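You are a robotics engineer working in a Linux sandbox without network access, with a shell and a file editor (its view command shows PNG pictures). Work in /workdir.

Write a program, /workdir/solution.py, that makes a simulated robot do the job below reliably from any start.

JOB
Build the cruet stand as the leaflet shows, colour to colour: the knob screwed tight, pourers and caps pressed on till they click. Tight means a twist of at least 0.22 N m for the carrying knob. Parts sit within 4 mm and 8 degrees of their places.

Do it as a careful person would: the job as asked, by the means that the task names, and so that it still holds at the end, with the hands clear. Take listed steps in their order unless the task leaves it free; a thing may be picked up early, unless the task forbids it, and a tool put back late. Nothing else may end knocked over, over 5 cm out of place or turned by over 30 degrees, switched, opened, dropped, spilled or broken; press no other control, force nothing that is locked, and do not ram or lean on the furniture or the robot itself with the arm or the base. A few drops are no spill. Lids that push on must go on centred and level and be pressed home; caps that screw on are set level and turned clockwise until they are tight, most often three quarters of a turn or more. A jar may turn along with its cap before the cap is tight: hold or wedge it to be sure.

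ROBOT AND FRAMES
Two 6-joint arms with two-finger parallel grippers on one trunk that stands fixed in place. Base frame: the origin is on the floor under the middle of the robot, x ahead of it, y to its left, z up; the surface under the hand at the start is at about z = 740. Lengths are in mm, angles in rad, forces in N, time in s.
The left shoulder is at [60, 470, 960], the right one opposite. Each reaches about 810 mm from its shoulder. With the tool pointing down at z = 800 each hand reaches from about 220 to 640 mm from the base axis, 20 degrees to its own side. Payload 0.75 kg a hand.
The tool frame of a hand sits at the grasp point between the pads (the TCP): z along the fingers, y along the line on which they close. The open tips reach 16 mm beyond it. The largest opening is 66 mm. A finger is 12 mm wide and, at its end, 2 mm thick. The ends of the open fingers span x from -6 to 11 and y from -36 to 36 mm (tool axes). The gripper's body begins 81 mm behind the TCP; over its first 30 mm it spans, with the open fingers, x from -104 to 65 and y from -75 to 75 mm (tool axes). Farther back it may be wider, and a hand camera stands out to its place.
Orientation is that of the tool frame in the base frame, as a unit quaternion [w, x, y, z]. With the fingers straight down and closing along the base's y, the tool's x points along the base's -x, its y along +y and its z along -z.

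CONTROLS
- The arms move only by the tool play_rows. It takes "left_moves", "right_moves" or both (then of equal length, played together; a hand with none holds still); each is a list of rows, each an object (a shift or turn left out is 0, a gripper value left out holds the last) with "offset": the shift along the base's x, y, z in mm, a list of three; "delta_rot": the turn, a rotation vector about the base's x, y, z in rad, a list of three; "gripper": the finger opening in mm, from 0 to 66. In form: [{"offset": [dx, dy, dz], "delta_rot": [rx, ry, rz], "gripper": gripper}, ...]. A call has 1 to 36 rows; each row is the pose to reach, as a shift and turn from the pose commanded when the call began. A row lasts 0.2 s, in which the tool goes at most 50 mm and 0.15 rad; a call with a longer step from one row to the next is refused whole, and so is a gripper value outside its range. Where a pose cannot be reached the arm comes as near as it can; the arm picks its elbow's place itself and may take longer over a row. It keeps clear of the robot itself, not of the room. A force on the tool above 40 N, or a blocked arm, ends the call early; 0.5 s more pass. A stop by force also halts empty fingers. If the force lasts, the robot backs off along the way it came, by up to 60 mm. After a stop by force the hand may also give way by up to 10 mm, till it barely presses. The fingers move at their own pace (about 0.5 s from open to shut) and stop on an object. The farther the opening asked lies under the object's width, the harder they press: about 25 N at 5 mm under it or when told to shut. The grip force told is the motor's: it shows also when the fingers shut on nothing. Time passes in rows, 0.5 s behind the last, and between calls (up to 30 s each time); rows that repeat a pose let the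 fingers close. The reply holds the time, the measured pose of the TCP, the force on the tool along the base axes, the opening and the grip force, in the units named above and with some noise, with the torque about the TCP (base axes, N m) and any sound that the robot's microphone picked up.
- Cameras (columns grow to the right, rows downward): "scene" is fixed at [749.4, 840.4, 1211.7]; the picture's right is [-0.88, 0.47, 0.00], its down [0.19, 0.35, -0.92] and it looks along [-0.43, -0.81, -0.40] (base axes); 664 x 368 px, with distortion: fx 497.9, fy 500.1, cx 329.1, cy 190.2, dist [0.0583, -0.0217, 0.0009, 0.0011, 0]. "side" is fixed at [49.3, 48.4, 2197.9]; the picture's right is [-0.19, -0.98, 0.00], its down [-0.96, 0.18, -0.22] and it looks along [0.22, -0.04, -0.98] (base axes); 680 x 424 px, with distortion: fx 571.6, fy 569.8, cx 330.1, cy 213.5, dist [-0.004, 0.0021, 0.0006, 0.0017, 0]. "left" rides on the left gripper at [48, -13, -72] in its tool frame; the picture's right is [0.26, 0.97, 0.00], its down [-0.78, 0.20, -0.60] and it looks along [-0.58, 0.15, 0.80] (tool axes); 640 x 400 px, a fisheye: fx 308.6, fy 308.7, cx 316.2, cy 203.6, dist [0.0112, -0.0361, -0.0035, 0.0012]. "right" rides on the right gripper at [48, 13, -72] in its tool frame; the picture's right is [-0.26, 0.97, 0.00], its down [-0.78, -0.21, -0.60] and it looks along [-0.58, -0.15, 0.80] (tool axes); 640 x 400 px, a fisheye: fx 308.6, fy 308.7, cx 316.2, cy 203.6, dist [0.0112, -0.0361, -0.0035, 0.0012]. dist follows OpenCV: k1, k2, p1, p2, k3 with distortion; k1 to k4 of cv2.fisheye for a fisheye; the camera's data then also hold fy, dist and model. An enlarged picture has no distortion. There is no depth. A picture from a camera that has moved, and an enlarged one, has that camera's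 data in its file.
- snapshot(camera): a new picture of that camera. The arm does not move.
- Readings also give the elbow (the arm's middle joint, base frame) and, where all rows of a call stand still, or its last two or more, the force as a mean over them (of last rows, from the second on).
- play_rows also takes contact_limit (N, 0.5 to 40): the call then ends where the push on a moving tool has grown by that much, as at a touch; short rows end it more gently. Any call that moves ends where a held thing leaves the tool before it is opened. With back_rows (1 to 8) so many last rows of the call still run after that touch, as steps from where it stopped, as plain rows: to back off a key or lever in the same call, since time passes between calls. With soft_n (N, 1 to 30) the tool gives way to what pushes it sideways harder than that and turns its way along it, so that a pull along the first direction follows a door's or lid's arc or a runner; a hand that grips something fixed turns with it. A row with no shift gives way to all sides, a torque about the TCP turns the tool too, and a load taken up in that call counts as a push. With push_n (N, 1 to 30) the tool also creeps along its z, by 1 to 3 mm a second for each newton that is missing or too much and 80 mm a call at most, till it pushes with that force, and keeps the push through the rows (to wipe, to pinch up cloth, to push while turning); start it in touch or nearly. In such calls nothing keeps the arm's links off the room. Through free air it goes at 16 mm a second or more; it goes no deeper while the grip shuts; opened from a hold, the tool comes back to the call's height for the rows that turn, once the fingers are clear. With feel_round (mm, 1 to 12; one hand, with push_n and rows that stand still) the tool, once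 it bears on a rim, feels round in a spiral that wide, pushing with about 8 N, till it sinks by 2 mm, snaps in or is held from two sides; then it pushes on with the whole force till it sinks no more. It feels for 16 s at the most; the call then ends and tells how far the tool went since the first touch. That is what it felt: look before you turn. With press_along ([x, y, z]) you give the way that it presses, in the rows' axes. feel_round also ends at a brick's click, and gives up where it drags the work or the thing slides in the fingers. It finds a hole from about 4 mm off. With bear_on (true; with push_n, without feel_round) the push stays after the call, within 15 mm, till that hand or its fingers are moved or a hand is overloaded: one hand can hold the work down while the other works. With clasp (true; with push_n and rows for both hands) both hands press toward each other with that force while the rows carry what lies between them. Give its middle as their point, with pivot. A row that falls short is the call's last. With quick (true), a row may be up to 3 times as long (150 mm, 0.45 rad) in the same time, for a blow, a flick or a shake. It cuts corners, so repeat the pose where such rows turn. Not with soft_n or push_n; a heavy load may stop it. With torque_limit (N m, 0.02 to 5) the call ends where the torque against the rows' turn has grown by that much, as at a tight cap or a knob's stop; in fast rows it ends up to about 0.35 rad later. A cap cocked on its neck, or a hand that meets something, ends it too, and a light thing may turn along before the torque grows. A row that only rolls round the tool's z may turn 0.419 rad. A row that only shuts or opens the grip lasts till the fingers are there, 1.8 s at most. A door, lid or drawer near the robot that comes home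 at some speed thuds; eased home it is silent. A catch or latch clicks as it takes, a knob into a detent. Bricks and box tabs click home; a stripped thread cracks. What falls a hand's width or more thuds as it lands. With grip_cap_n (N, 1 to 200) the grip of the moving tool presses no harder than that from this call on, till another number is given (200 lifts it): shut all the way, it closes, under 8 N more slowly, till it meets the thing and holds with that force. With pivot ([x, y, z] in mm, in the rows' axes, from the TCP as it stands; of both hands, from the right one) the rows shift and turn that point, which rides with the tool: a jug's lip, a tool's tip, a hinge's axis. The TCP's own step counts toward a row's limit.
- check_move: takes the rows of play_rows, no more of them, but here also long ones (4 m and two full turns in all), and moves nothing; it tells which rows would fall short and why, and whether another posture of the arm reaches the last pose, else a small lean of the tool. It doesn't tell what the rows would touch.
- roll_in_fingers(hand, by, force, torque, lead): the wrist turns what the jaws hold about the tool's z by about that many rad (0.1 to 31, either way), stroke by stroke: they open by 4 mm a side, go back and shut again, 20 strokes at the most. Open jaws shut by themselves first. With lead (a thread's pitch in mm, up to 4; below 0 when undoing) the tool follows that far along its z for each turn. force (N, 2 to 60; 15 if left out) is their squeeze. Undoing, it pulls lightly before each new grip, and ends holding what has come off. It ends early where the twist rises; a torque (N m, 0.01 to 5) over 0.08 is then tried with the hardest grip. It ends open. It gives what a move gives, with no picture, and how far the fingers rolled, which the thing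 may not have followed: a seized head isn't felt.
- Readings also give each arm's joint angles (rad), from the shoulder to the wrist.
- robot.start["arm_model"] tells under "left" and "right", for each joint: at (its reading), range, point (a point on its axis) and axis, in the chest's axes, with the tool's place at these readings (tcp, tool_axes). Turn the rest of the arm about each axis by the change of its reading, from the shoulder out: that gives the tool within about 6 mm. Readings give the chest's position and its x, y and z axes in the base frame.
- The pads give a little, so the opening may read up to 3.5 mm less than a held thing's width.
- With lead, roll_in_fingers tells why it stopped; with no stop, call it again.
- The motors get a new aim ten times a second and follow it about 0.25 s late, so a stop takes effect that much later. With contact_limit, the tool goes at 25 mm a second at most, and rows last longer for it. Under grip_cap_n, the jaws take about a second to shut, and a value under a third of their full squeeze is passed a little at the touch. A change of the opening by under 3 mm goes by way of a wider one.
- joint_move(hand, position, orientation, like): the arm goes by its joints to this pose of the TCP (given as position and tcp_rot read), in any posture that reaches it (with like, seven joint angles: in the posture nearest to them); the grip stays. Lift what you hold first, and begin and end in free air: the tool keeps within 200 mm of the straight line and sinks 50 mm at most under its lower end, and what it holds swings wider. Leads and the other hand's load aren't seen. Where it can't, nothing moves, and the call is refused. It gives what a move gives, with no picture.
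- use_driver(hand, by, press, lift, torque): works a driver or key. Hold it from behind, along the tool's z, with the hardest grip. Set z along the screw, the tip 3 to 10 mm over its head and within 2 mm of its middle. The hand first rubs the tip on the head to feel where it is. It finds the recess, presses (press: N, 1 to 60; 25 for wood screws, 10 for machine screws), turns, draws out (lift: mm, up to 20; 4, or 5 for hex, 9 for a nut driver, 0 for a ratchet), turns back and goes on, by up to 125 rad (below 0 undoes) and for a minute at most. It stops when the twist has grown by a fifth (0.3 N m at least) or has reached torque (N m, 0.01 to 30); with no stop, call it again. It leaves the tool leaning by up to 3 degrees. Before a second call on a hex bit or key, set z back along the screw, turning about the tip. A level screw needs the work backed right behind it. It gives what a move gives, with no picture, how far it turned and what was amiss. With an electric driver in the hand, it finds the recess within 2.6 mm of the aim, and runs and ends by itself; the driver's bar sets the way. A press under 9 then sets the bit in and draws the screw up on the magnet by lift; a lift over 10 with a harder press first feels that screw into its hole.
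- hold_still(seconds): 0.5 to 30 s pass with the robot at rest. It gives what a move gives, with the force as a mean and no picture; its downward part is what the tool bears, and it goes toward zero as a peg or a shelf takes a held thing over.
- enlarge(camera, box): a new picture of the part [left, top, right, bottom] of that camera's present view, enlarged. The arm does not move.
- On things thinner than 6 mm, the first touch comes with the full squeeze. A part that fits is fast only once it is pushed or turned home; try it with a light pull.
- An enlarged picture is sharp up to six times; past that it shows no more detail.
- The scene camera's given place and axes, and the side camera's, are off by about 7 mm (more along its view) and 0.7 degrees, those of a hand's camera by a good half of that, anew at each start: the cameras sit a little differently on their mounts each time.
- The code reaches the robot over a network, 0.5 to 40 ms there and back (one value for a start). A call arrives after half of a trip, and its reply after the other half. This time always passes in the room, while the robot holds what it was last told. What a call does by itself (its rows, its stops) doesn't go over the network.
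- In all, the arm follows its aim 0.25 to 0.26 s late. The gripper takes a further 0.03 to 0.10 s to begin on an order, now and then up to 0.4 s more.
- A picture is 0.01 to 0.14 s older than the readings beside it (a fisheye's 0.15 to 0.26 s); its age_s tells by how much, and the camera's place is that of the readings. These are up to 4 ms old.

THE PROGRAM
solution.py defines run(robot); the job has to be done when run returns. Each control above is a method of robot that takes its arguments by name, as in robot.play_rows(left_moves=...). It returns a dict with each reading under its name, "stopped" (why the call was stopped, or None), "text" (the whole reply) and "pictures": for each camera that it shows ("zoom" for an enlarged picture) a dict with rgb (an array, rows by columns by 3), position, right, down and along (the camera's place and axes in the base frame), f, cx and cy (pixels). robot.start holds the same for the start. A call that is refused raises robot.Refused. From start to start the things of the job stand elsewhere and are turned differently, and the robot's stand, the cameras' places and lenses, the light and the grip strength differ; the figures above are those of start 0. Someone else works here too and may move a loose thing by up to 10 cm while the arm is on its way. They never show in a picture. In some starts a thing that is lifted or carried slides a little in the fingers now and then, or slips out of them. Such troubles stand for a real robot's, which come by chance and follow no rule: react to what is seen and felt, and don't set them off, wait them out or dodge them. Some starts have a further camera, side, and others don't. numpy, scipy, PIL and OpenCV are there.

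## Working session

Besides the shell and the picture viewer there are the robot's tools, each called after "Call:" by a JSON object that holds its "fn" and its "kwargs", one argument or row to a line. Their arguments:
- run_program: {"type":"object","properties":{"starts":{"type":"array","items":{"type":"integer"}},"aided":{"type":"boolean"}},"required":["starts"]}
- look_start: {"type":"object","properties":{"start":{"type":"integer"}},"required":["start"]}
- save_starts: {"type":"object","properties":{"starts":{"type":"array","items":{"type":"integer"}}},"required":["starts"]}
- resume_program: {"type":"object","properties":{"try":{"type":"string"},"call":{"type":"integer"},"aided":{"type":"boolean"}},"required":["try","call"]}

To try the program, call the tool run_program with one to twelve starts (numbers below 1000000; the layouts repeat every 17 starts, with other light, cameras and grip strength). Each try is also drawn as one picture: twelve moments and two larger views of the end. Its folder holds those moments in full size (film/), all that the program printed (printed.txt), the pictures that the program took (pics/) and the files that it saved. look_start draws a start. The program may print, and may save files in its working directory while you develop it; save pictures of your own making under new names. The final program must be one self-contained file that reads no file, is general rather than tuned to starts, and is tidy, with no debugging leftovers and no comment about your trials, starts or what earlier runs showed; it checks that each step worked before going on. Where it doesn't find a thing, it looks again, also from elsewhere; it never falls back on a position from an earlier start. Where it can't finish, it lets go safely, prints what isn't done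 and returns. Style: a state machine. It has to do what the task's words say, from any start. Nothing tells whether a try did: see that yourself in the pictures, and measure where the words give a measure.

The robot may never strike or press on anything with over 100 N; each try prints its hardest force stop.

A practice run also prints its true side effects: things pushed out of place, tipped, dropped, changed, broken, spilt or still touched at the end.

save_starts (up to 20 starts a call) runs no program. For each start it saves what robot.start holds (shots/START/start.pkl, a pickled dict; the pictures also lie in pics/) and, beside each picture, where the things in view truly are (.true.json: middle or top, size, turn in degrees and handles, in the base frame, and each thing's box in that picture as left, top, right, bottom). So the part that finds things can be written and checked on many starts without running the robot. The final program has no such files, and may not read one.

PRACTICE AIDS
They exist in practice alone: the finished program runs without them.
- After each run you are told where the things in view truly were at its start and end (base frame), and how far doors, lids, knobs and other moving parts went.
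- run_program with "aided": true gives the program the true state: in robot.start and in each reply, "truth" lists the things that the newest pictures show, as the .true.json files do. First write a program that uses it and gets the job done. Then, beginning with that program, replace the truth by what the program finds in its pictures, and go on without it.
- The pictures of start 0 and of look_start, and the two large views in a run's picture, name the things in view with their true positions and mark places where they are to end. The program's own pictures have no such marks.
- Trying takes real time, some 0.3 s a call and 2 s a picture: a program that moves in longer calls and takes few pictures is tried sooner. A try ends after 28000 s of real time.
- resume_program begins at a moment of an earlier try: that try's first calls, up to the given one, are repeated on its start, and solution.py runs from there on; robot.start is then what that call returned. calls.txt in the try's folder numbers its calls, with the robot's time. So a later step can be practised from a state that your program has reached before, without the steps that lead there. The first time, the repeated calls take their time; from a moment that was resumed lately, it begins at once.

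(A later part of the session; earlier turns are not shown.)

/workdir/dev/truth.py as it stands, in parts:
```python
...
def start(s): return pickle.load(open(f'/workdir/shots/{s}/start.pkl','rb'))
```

View /workdir/dev/m_side0.png

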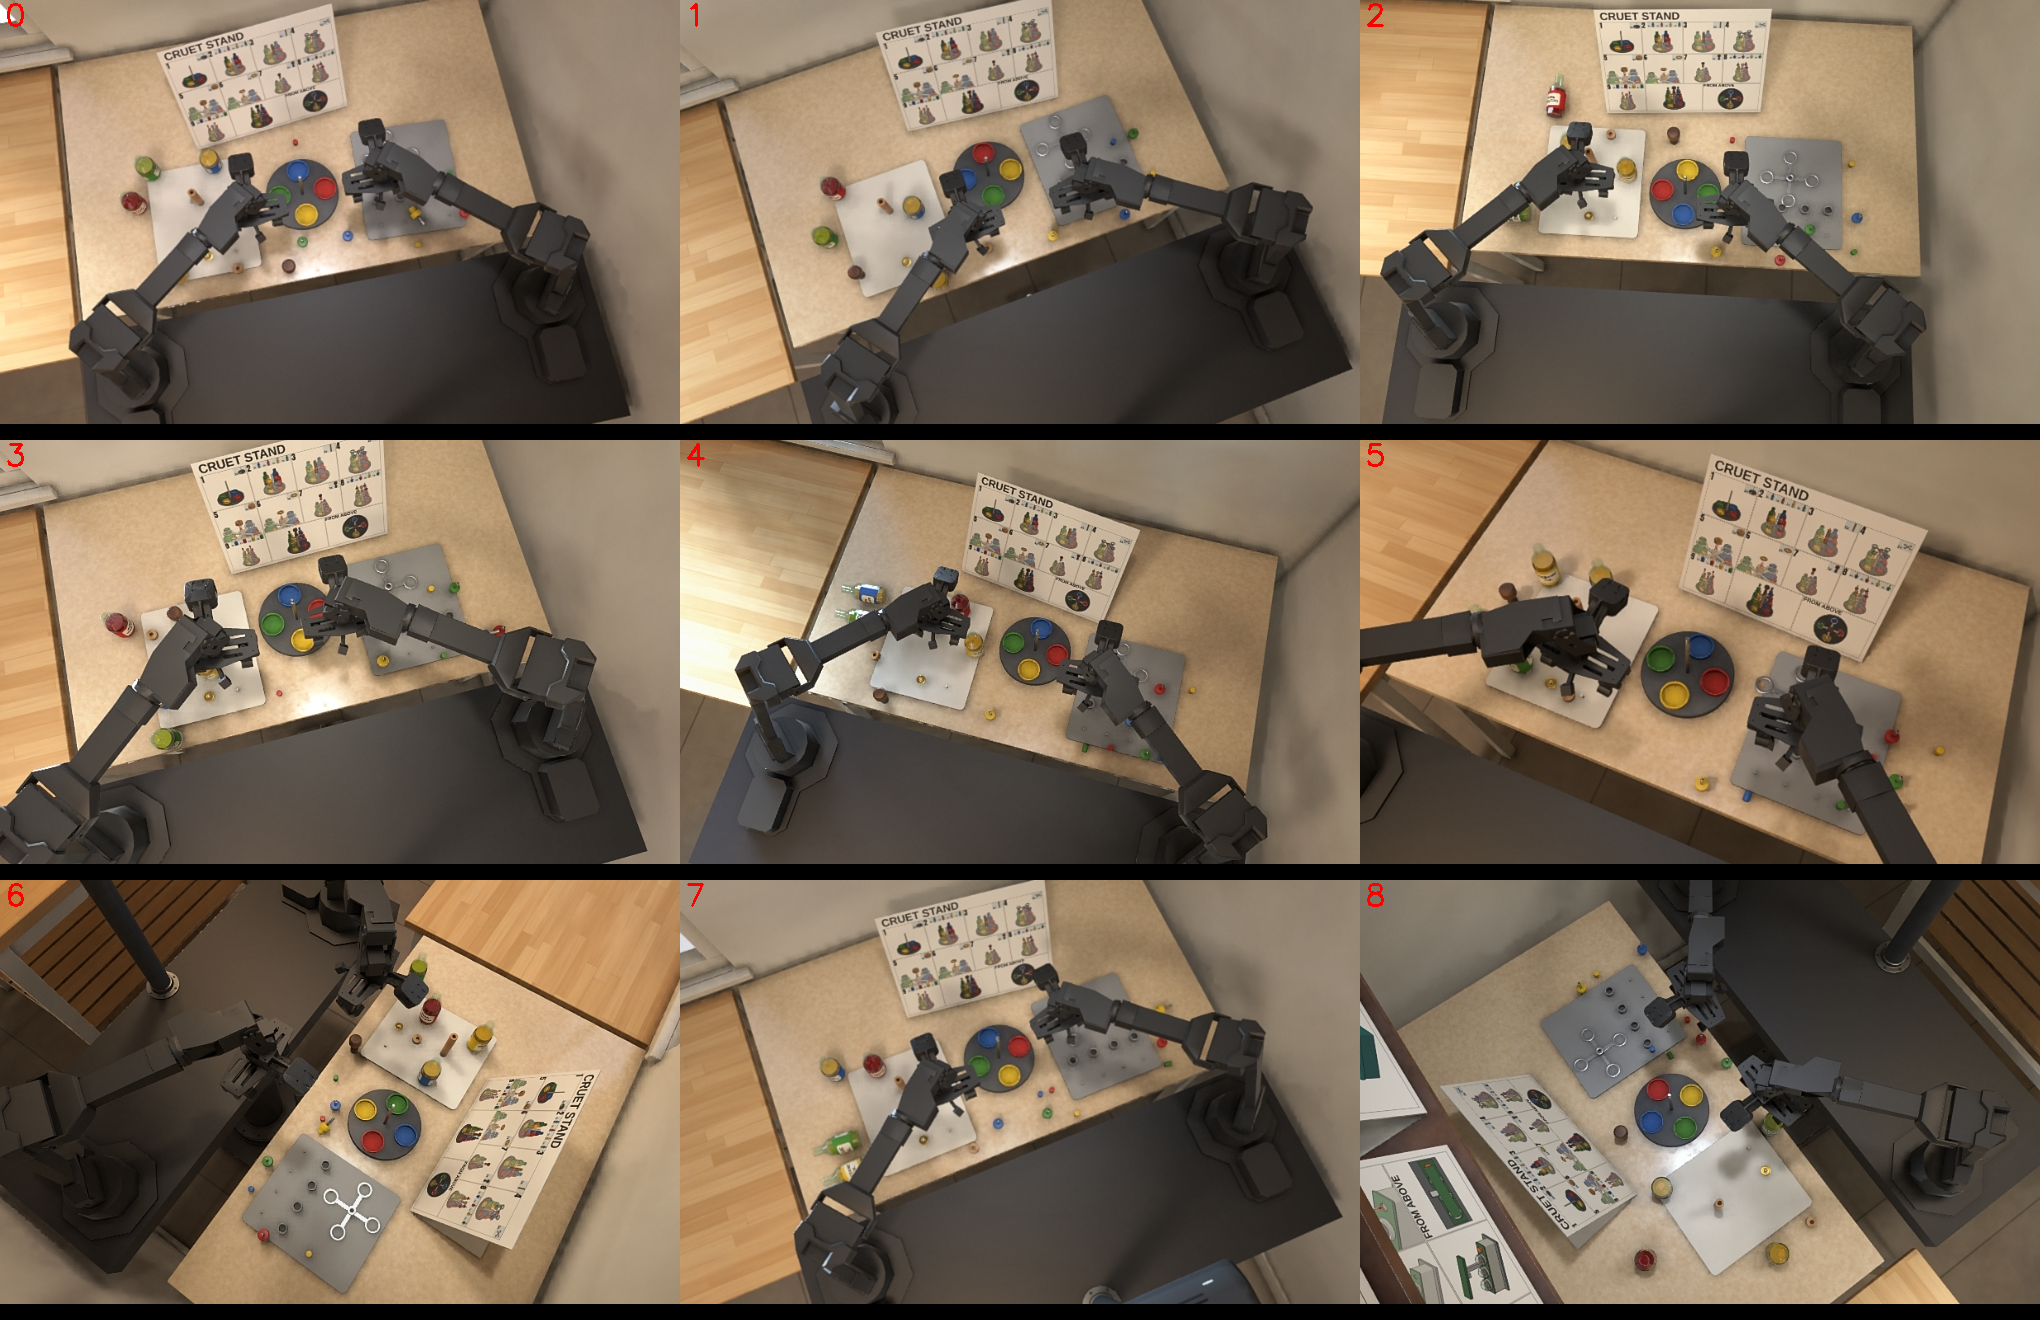

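View /workdir/dev/m_side1.png

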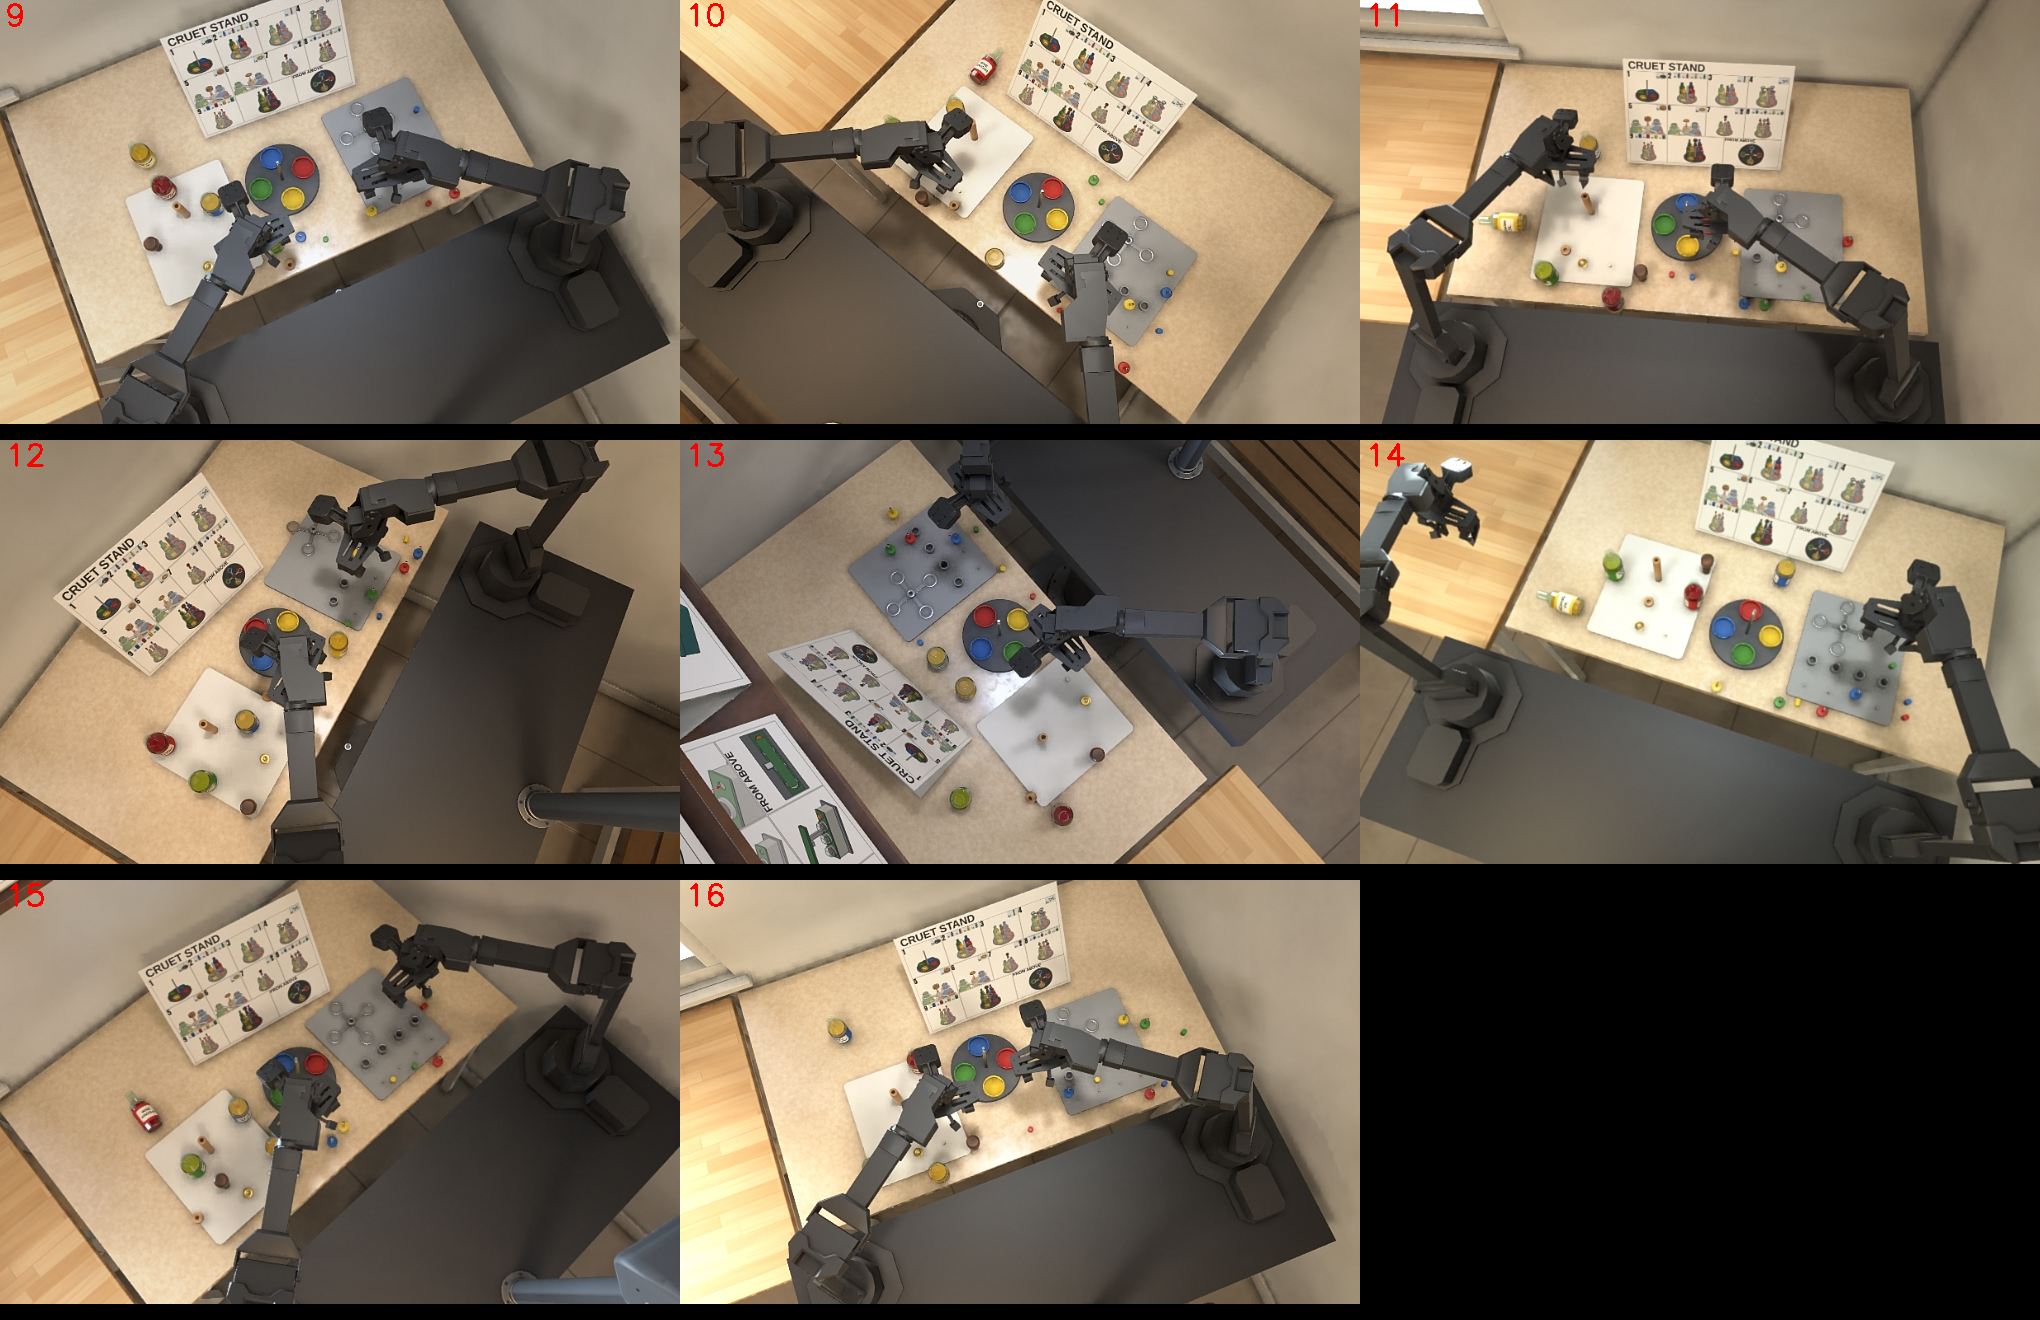

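View /workdir/dev/m_scene0.png

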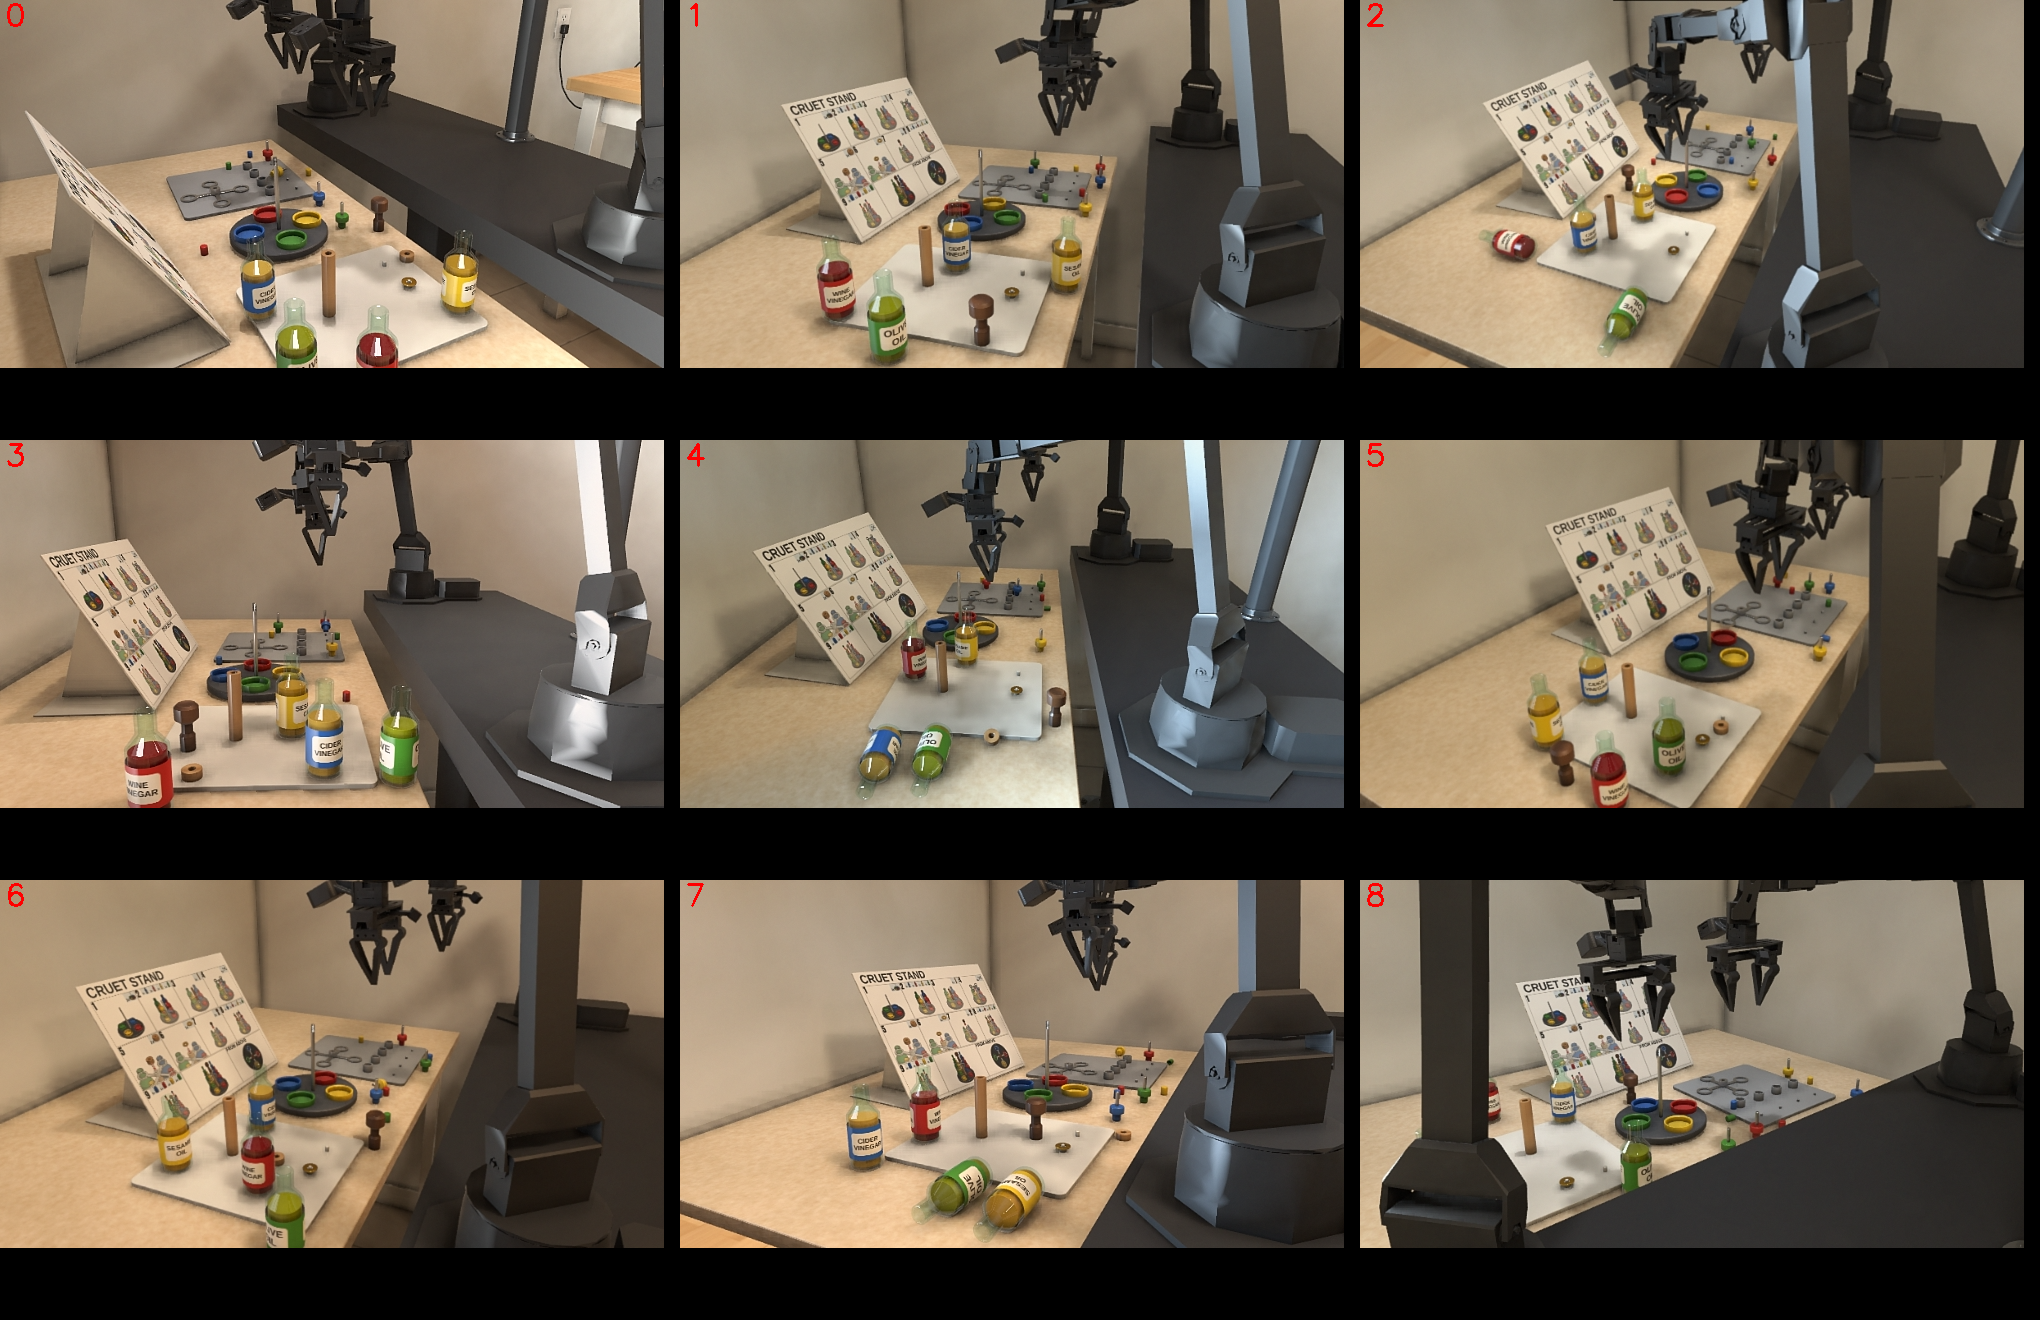

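```bash
cd /workdir && cat > solution.py <<'E'
import numpy as np, cv2, pickle, os, sys
def proj(p,X):
    d=np.array(X,float)-p['position']; z=d@p['along']
    return np.array([p['cx']+p['f']*(d@p['right'])/z, p['cy']+p['f']*(d@p['down'])/z])
def run(robot):
    print(os.getcwd(), [m for m in dir(robot) if not m.startswith('_')])
    st=robot.start
    print(st.get('truth'))
    for box in ([320,10,460,110],[430,40,570,140],[300,80,440,180],[410,120,550,220]):
        r=robot.enlarge(camera='side',box=box)
        print(r['text']); print({k:(v.shape if k=='rgb' else v) for k,v in r['pictures']['zoom'].items()})
    for t in st['truth']['things'] if isinstance(st['truth'],dict) else st['truth']:
        u,v=proj(st['pictures']['scene'],t['centre'])
        h=max(t['size'])*0.35+6
        try:
            r=robot.enlarge(camera='scene',box=[int(u-h),int(v-h),int(u+h),int(v+h)])
            print(t['name'],r['pictures']['zoom']['rgb'].shape, r.get('clock'))
        except robot.Refused as e: print(t['name'],e)
E
```

```text
(no output)
```

Call:
{"fn": "run_program", "kwargs": {
  "starts": [5],
  "aided": true
}}

```text
start 5: the program ran to its end; ended at 1 s after 20 calls; force stops 0; side effects: none; picture: runs/002_start5/film.png
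truly, at the start (base frame, mm): cruet stand middle [497.0, 0.0, 823.0], turned -93.0 degrees; olive oil cruet middle [386.0, 318.0, 810.0], turned 57.0 degrees; sesame oil cruet middle [592.0, 366.0, 810.0], turned 126.0 degrees; wine vinegar cruet middle [422.0, 413.0, 802.0], turned -112.0 degrees; cider vinegar cruet middle [603.0, 238.0, 810.0], turned -126.0 degrees; beech column middle [516.0, 245.0, 799.0], turned -90.0 degrees; neck guard middle [526.0, -212.0, 756.0], turned 174.0 degrees; beech collar middle [361.0, 201.0, 754.0], turned 91.0 degrees; brass washer middle [371.0, 245.0, 757.0], turned -90.0 degrees; carrying knob middle [510.0, 412.0, 774.0], turned 171.0 degrees; green pourer middle [435.0, -439.0, 768.0], turned 105.0 degrees; yellow pourer middle [296.0, -111.0, 768.0], turned 150.0 degrees; red pourer middle [514.0, -411.0, 776.0], turned 168.0 degrees; blue pourer middle [384.0, -454.0, 768.0], turned -20.0 degrees; green dust cap middle [356.0, -358.0, 757.0], turned 143.0 degrees; yellow dust cap middle [529.0, -506.0, 749.0], turned 96.0 degrees
truly, at the end (base frame, mm): cruet stand middle [497.0, 0.0, 823.0], turned -93.0 degrees; olive oil cruet middle [386.0, 318.0, 810.0], turned 57.0 degrees; sesame oil cruet middle [592.0, 366.0, 810.0], turned 126.0 degrees; wine vinegar cruet middle [422.0, 413.0, 802.0], turned -112.0 degrees; cider vinegar cruet middle [603.0, 238.0, 810.0], turned -126.0 degrees; beech column middle [516.0, 245.0, 799.0], turned -90.0 degrees; neck guard middle [526.0, -212.0, 756.0], turned 174.0 degrees; beech collar middle [361.0, 201.0, 754.0], turned 91.0 degrees; brass washer middle [371.0, 245.0, 757.0], turned -90.0 degrees; carrying knob middle [510.0, 412.0, 774.0], turned 171.0 degrees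; green pourer middle [435.0, -439.0, 768.0], turned 105.0 degrees; yellow pourer middle [296.0, -111.0, 768.0], turned 150.0 degrees; red pourer middle [514.0, -411.0, 776.0], turned 168.0 degrees; blue pourer middle [384.0, -454.0, 768.0], turned -20.0 degrees; green dust cap middle [356.0, -358.0, 757.0], turned 143.0 degrees; yellow dust cap middle [529.0, -506.0, 749.0], turned 96.0 degrees
_z': [740.0, 796.0]}, {'name': 'yellow pourer', 'centre': [296.0, -111.0, 768.0], 'size': [27.0, 27.0, 56.0], 'yaw': 150.0, 'tilt': 0, 'foot_top_z': [740.0, 796.0]}, {'name': 'red pourer', 'centre': [514.0, -411.0, 776.0], 'size': [27.0, 27.0, 56.0], 'yaw': 168.0, 'tilt': 0, 'foot_top_z': [748.0, 804.0]}, {'name': 'blue pourer', 'centre': [384.0, -454.0, 768.0], 'size': [27.0, 27.0, 56.0], 'yaw': -20.0, 'tilt': 0, 'foot_top_z': [740.0, 796.0]}, {'name': 'green dust cap', 'centre': [356.0, -358.0, 757.0], 'size': [14.0, 14.0, 18.0], 'yaw': 143.0, 'tilt': 0, 'foot_top_z': [748.0, 766.0]}, {'name': 'yellow dust cap', 'centre': [529.0, -506.0, 749.0], 'size': [14.0, 14.0, 18.0], 'yaw': 96.0, 'tilt': 0, 'foot_top_z': [740.0, 758.0]}]
4.21 times; it has an f, cx and cy of its own
{'position': array([  58.4, -180.5, 1819.6]), 'right': array([ 0.3713, -0.9285,  0.    ]), 'down': array([-0.8338, -0.3334, -0.44  ]), 'along': array([ 0.4085,  0.1633, -0.898 ]), 'f': 2407.3, 'cx': 88.1, 'cy': 860.6, 'age_s': 0.046, 'rgb': (423, 680, 3)}
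4.22 times; it has an f, cx and cy of its own
{'position': array([  58.4, -180.5, 1819.6]), 'right': array([ 0.3713, -0.9285,  0.    ]), 'down': array([-0.8338, -0.3334, -0.44  ]), 'along': array([ 0.4085,  0.1633, -0.898 ]), 'f': 2411.2, 'cx': -376.0, 'cy': 734.3, 'age_s': 0.043, 'rgb': (423, 680, 3)}
4.21 times; it has an f, cx and cy of its own
{'position': array([  58.4, -180.5, 1819.6]), 'right': array([ 0.3713, -0.9285,  0.    ]), 'down': array([-0.8338, -0.3334, -0.44  ]), 'along': array([ 0.4085,  0.1633, -0.898 ]), 'f': 2409.2, 'cx': 172.1, 'cy': 564.9, 'age_s': 0.016, 'rgb': (423, 680, 3)}
4.22 times; it has an f, cx and cy of its own
{'position': array([  58.4, -180.5, 1819.6]), 'right': array([ 0.3713, -0.9285,  0.    ]), 'down': array([-0.8338, -0.3334, -0.44  ]), 'along': array([ 0.4085,  0.1633, -0.898 ]), 'f': 2411.2, 'cx': -291.7, 'cy': 395.7, 'age_s': 0.046, 'rgb': (423, 680, 3)}
cruet stand (370, 664, 3) None
olive oil cruet (370, 664, 3) None
sesame oil cruet (370, 664, 3) None
wine vinegar cruet 375 is not a number from 0 to 368
cider vinegar cruet (370, 664, 3) None
beech column (370, 664, 3) None
neck guard (370, 664, 3) None
beech collar (370, 664, 3) None
brass washer (370, 664, 3) None
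carrying knob (370, 664, 3) None
green pourer (370, 664, 3) None
yellow pourer (370, 664, 3) None
red pourer (370, 664, 3) None
blue pourer (370, 664, 3) None
green dust cap (370, 664, 3) None
yellow dust cap (370, 664, 3) None
```

```bash
cd /workdir && ls runs runs/002_start5 runs/002_start5/pics | head -60; head -c 600 runs/002_start5/printed.txt; cat > dev/mont.py <<'E'
import sys,cv2,numpy as np
def montage(ims,cols,out,w=None,labels=None):
    ims=[cv2.imread(i) if isinstance(i,str) else i for i in ims]
    if w: ims=[cv2.resize(i,(w,int(i.shape[0]*w/i.shape[1])),interpolation=cv2.INTER_AREA if w<i.shape[1] else cv2.INTER_CUBIC) for i in ims]
    H=max(i.shape[0] for i in ims); W=max(i.shape[1] for i in ims)
    rows=-(-len(ims)//cols)
    M=np.zeros((rows*H,cols*W,3),np.uint8)
    for k,i in enumerate(ims):
        r,c=divmod(k,cols); M[r*H:r*H+i.shape[0],c*W:c*W+i.shape[1]]=i
        if labels: cv2.putText(M,str(labels[k]),(c*W+3,r*H+14),0,0.5,(0,255,255),1)
    cv2.imwrite(out,M)
if __name__=='__main__':
    import os
    out,cols,w=sys.argv[1],int(sys.argv[2]),int(sys.argv[3])
    montage(sys.argv[4:],cols,out,w or None,[os.path.basename(f)[:-4] for f in sys.argv[4:]])
E
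python3 dev/mont.py dev/a.png 2 0 $(ls runs/002_start5/pics/*zoom.png | head -4); python3 dev/mont.py dev/b.png 4 480 $(ls runs/002_start5/pics/*zoom.png | tail -n +5)
```

```text
runs:
002_start5

runs/002_start5:
calls.txt
film
film.png
pics
printed.txt
solution.py

runs/002_start5/pics:
000_left.json
000_left.png
000_right.json
000_right.png
000_scene.json
000_scene.png
000_side.json
000_side.png
001_zoom.json
001_zoom.png
002_zoom.json
002_zoom.png
003_zoom.json
003_zoom.png
004_zoom.json
004_zoom.png
005_zoom.json
005_zoom.png
006_zoom.json
006_zoom.png
007_zoom.json
007_zoom.png
008_zoom.json
008_zoom.png
009_zoom.json
009_zoom.png
010_zoom.json
010_zoom.png
011_zoom.json
011_zoom.png
012_zoom.json
012_zoom.png
013_zoom.json
013_zoom.png
014_zoom.json
014_zoom.png
015_zoom.json
015_zoom.png
016_zoom.json
016_zoom.png
017_zoom.json
017_zoom.png
018_zoom.json
018_zoom.png
019_zoom.json
019_zoom.png
/workdir/runs/002_start5 ['Refused', 'start']
[{'name': 'cruet stand', 'centre': [497.0, 0.0, 823.0], 'size': [190.0, 190.0, 166.0], 'yaw': -93.0, 'tilt': 0, 'foot_top_z': [740.0, 906.0]}, {'name': 'olive oil cruet', 'centre': [386.0, 318.0, 810.0], 'size': [48.0, 48.0, 125.0], 'yaw': 57.0, 'tilt': 0, 'foot_top_z': [748.0, 873.0]}, {'name': 'sesame oil cruet', 'centre': [592.0, 366.0, 810.0], 'size': [48.0, 48.0, 125.0], 'yaw': 126.0, 'tilt': 0, 'foot_top_z': [748.0, 873.0]}, {'name': 'wine vinegar cruet', 'centre': [422.0, 413.0, 802.0], 'size': [48.0, 48.0, 125.0], 'yaw': -112.0, 'tilt': 0, 
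```

View /workdir/dev/a.png

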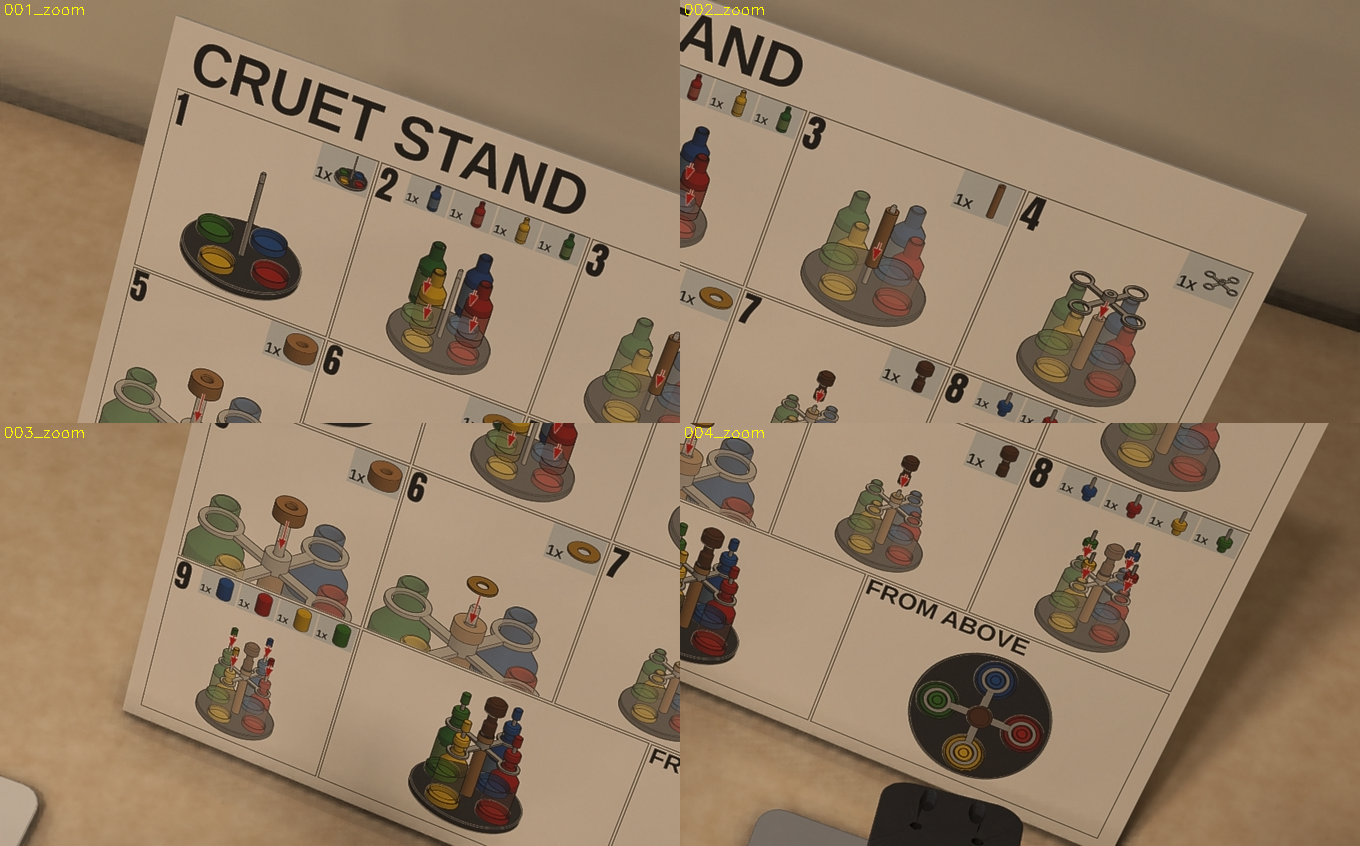

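View /workdir/dev/b.png

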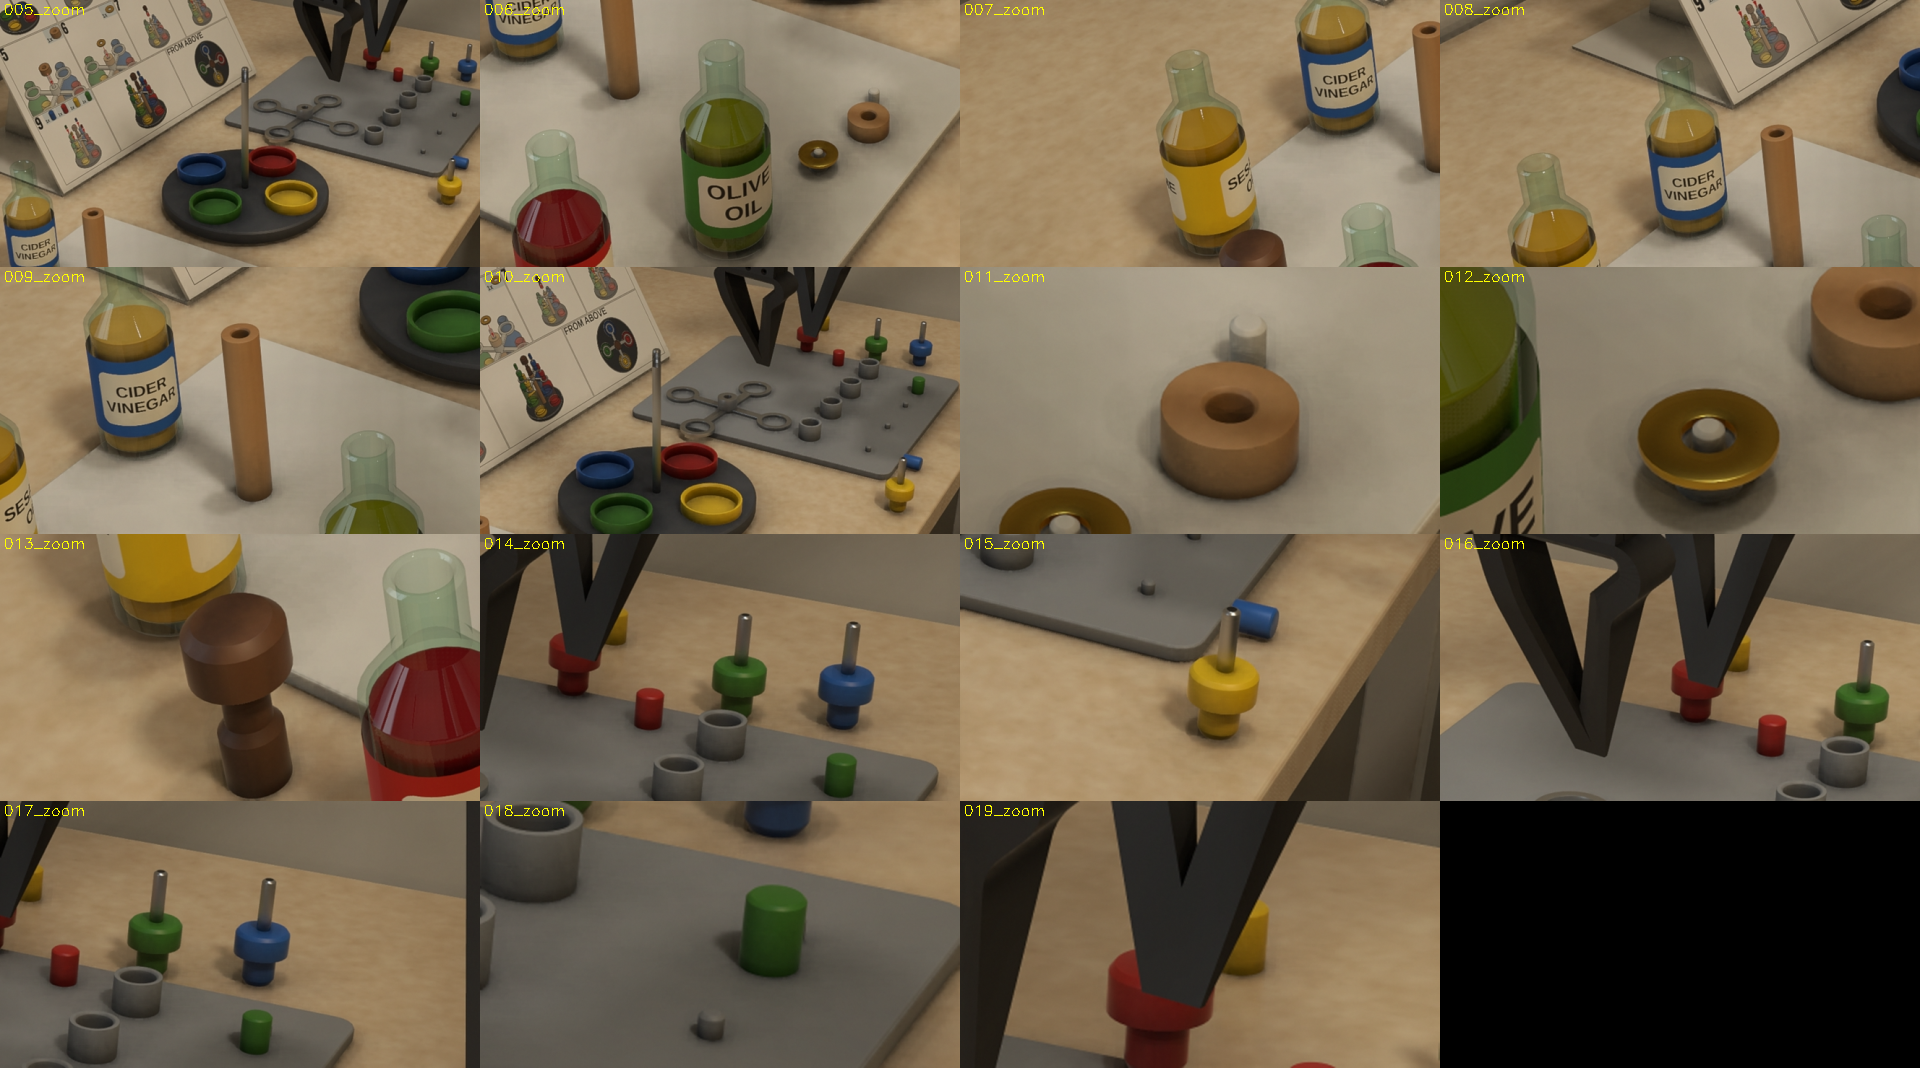

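```bash
cd /workdir && cat > solution.py <<'E'
import numpy as np, cv2, pickle, os, sys, time
from scipy.spatial.transform import Rotation as Rot
np.set_printoptions(precision=2,suppress=True,linewidth=200)
def run(robot):
    log=[]
    def call(name,**kw):
        t=time.time(); r=getattr(robot,name)(**kw); dt=time.time()-t
        log.append((name,kw,r,dt)); return r,dt
    def mv(d,rot=(0,0,0),n=1,hold=0,**kw):
        rows=[dict(offset=[float(x*(i+1)/n) for x in d],delta_rot=[float(x*(i+1)/n) for x in rot]) for i in range(n)]
        rows+=[rows[-1]]*hold
        r,dt=call('play_rows',left_moves=rows,**kw)
        cmd[:]+=d
        print('mv',np.array(d),n,hold,'err',np.array(r['left_position'])-cmd,'pos',r['left_position'],r['left_tcp_rot'],'F',r['left_force'],r['clock'],round(dt,2),list(r['pictures']))
        return r
    cmd=np.array(robot.start['left_position'])
    r=mv([0,0,0]); print(r['text']); print({k:v for k,v in r.items() if k not in('text','pictures')})
    r=mv([120,-80,0],n=5)
    r=mv([0,0,0],hold=3); print(r['text'])
    for ax in range(3):
        for s in [1]*8+[-1]*10:
            d=np.zeros(3); d[ax]=s; mv(d)
    for i in range(2):
        r,dt=call('hold_still',seconds=2); print(r['left_position'],dt)
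    r,dt=call('snapshot',camera='left'); print(r['text'],dt,[k for k in r])
    r,dt=call('snapshot',camera='scene'); print(dt)
    r,dt=call('enlarge',camera='left',box=[220,100,420,225]); print(r['text'],dt,{k:(v.shape if k=='rgb' else v) for k,v in r['pictures']['zoom'].items()})
    r,dt=call('enlarge',camera='left',box=[400,140,460,200]); print(r['text'],dt,{k:(v.shape if k=='rgb' else v) for k,v in r['pictures']['zoom'].items()})
    r,dt=call('enlarge',camera='left',box=[100,0,540,275]); print(r['text'],dt,{k:(v.shape if k=='rgb' else v) for k,v in r['pictures']['zoom'].items()})
    r,dt=call('enlarge',camera='left',box=[500.5,10.3,600,70]); print(r['text'],dt,{k:(v.shape if k=='rgb' else v) for k,v in r['pictures']['zoom'].items()})
    r,dt=call('check_move',left_moves=[dict(offset=[500,0,0])]); print(r,dt)
    r,dt=call('play_rows',left_moves=[dict(gripper=0)]); print(r['text'],dt)
    r,dt=call('snapshot',camera='left')
    r,dt=call('enlarge',camera='left',box=[220,100,420,225])
    r=mv([-100,200,0],n=30)
    r,dt=call('joint_move',hand='left',position=[400,250,1000],orientation=[0,0.3827,0.9239,0]); print(r['text'],dt)
    pickle.dump(log,open('log.pkl','wb'))
E
```

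```text
(no output)
```

Call:
{"fn": "run_program", "kwargs": {
  "starts": [5]
}}

```text
start 5: the program ran to its end; ended at 57 s after 71 calls; force stops 0; side effects: none; picture: runs/003_start5/film.png
truly, at the start (base frame, mm): cruet stand middle [497.0, 0.0, 823.0], turned -93.0 degrees; olive oil cruet middle [386.0, 318.0, 810.0], turned 57.0 degrees; sesame oil cruet middle [592.0, 366.0, 810.0], turned 126.0 degrees; wine vinegar cruet middle [422.0, 413.0, 802.0], turned -112.0 degrees; cider vinegar cruet middle [603.0, 238.0, 810.0], turned -126.0 degrees; beech column middle [516.0, 245.0, 799.0], turned -90.0 degrees; neck guard middle [526.0, -212.0, 756.0], turned 174.0 degrees; beech collar middle [361.0, 201.0, 754.0], turned 91.0 degrees; brass washer middle [371.0, 245.0, 757.0], turned -90.0 degrees; carrying knob middle [510.0, 412.0, 774.0], turned 171.0 degrees; green pourer middle [435.0, -439.0, 768.0], turned 105.0 degrees; yellow pourer middle [296.0, -111.0, 768.0], turned 150.0 degrees; red pourer middle [514.0, -411.0, 776.0], turned 168.0 degrees; blue pourer middle [384.0, -454.0, 768.0], turned -20.0 degrees; green dust cap middle [356.0, -358.0, 757.0], turned 143.0 degrees; yellow dust cap middle [529.0, -506.0, 749.0], turned 96.0 degrees
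truly, at the end (base frame, mm): cruet stand middle [497.0, 0.0, 823.0], turned -93.0 degrees; olive oil cruet middle [386.0, 318.0, 810.0], turned 57.0 degrees; sesame oil cruet middle [592.0, 366.0, 810.0], turned 126.0 degrees; wine vinegar cruet middle [422.0, 413.0, 802.0], turned -112.0 degrees; cider vinegar cruet middle [603.0, 238.0, 810.0], turned -126.0 degrees; beech column middle [516.0, 245.0, 799.0], turned -90.0 degrees; neck guard middle [526.0, -212.0, 756.0], turned 174.0 degrees; beech collar middle [361.0, 201.0, 754.0], turned 91.0 degrees; brass washer middle [371.0, 245.0, 757.0], turned -90.0 degrees; carrying knob middle [510.0, 412.0, 774.0], turned 171.0 degrees; green pourer middle [435.0, -439.0, 768.0], turned 105.0 degrees; yellow pourer middle [296.0, -111.0, 768.0], turned 150.0 degrees; red pourer middle [514.0, -411.0, 776.0], turned 168.0 degrees; blue pourer middle [384.0, -454.0, 768.0], turned -20.0 degrees; green dust cap middle [356.0, -358.0, 757.0], turned 143.0 degrees; yellow dust cap middle [529.0, -506.0, 749.0], turned 96.0 degrees
([0.79, 0.18, 0.58]), 'along': array([ 0.56,  0.17, -0.81]), 'f': 280.9, 'cx': 309.7, 'cy': 428.9, 'age_s': 0.231, 'rgb': (640, 640, 3)}
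1.29 times; it has an f, cx and cy of its own 0.6627206802368164 {'position': array([ 372.4,   36.3, 1053.9]), 'right': array([-0.25,  0.97,  0.03]), 'down': array([0.79, 0.18, 0.58]), 'along': array([ 0.56,  0.17, -0.81]), 'f': 398.3, 'cx': -214.2, 'cy': 853.9, 'age_s': 0.237, 'rgb': (640, 640, 3)}
{'stopped': None, 'text': 'left hand would fall short: row 1 (row 1: the arm is stretched; short by 493.0 mm and 0.0 rad; no clear posture reaches the last pose from here)', 'left hand would fall short': 'row 1 (row 1: the arm is stretched; short by 493.0 mm and 0.0 rad; no clear posture reaches the last pose from here)', 'pictures': {}} 0.1286635398864746
clock: 49.3
left_position: [418.7, 50.9, 982.3]
left_tcp_rot: [-0.014, 0.003, 1.0, 0.014]
left_force: [-7.3, 8.2, -5.4]
left_mean force: [1.25, -0.86, -1.87]
left_moment: [-0.15, -0.04, -0.1]
left_opening: 0.1
left_gripper_force: 19.5
left_joint angles: [0.862, 0.885, 0.0, 0.424, 0.003, 1.873, 0.855]
left_elbow: [238.0, 263.7, 1104.1]
right_position: [345.1, -234.3, 985.0]
right_tcp_rot: [-0.009, -0.002, 1.0, -0.008]
right_force: [0.0, -0.8, -0.1]
right_mean force: [-0.23, -0.06, 0.02]
right_moment: [-0.01, -0.01, 0.02]
right_opening: 65.6
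right_gripper_force: 0.1
right_joint angles: [0.691, 0.079, 0.0, 1.728, 0.0, 1.36, 0.686]
right_elbow: [124.4, -416.5, 1255.7]
left joints allow a turn about the tool's z of: [3.84, -2.094]
chest position: [-0.0, 0.0, 959.9]
chest axes: [[1.0, 0.0, 0.0], [0.0, 1.0, 0.0], [0.0, 0.0, 1.0]] 0.4428136348724365
mv [-100  200    0] 30 0 err [-37.6  21.5   0. ] pos [316.8, 246.9, 990.9] [-0.011, 0.003, 1.0, 0.008] F [7.4, -8.1, 2.3] 55.9 2.59 []
clock: 57.3
left_position: [395.3, 250.2, 992.6]
left_tcp_rot: [-0.011, 0.381, 0.925, 0.003]
left_force: [-9.5, 5.2, -3.3]
left_moment: [-0.09, -0.05, 0.1]
left_opening: 0.1
left_gripper_force: 18.6
left_joint angles: [0.581, 0.173, 0.0, 1.574, -0.002, 1.417, -0.202]
left_elbow: [152.9, 408.8, 1248.5]
right_position: [345.1, -234.3, 985.0]
right_tcp_rot: [-0.009, -0.002, 1.0, -0.008]
right_force: [-0.7, 0.0, 0.8]
right_moment: [0.01, 0.01, 0.01]
right_opening: 65.6
right_gripper_force: 0.0
right_joint angles: [0.691, 0.079, 0.0, 1.728, 0.0, 1.36, 0.686]
right_elbow: [124.4, -416.5, 1255.7]
chest position: [-0.0, 0.0, 959.9]
chest axes: [[1.0, 0.0, 0.0], [0.0, 1.0, 0.0], [0.0, 0.0, 1.0]] 0.814100980758667
```

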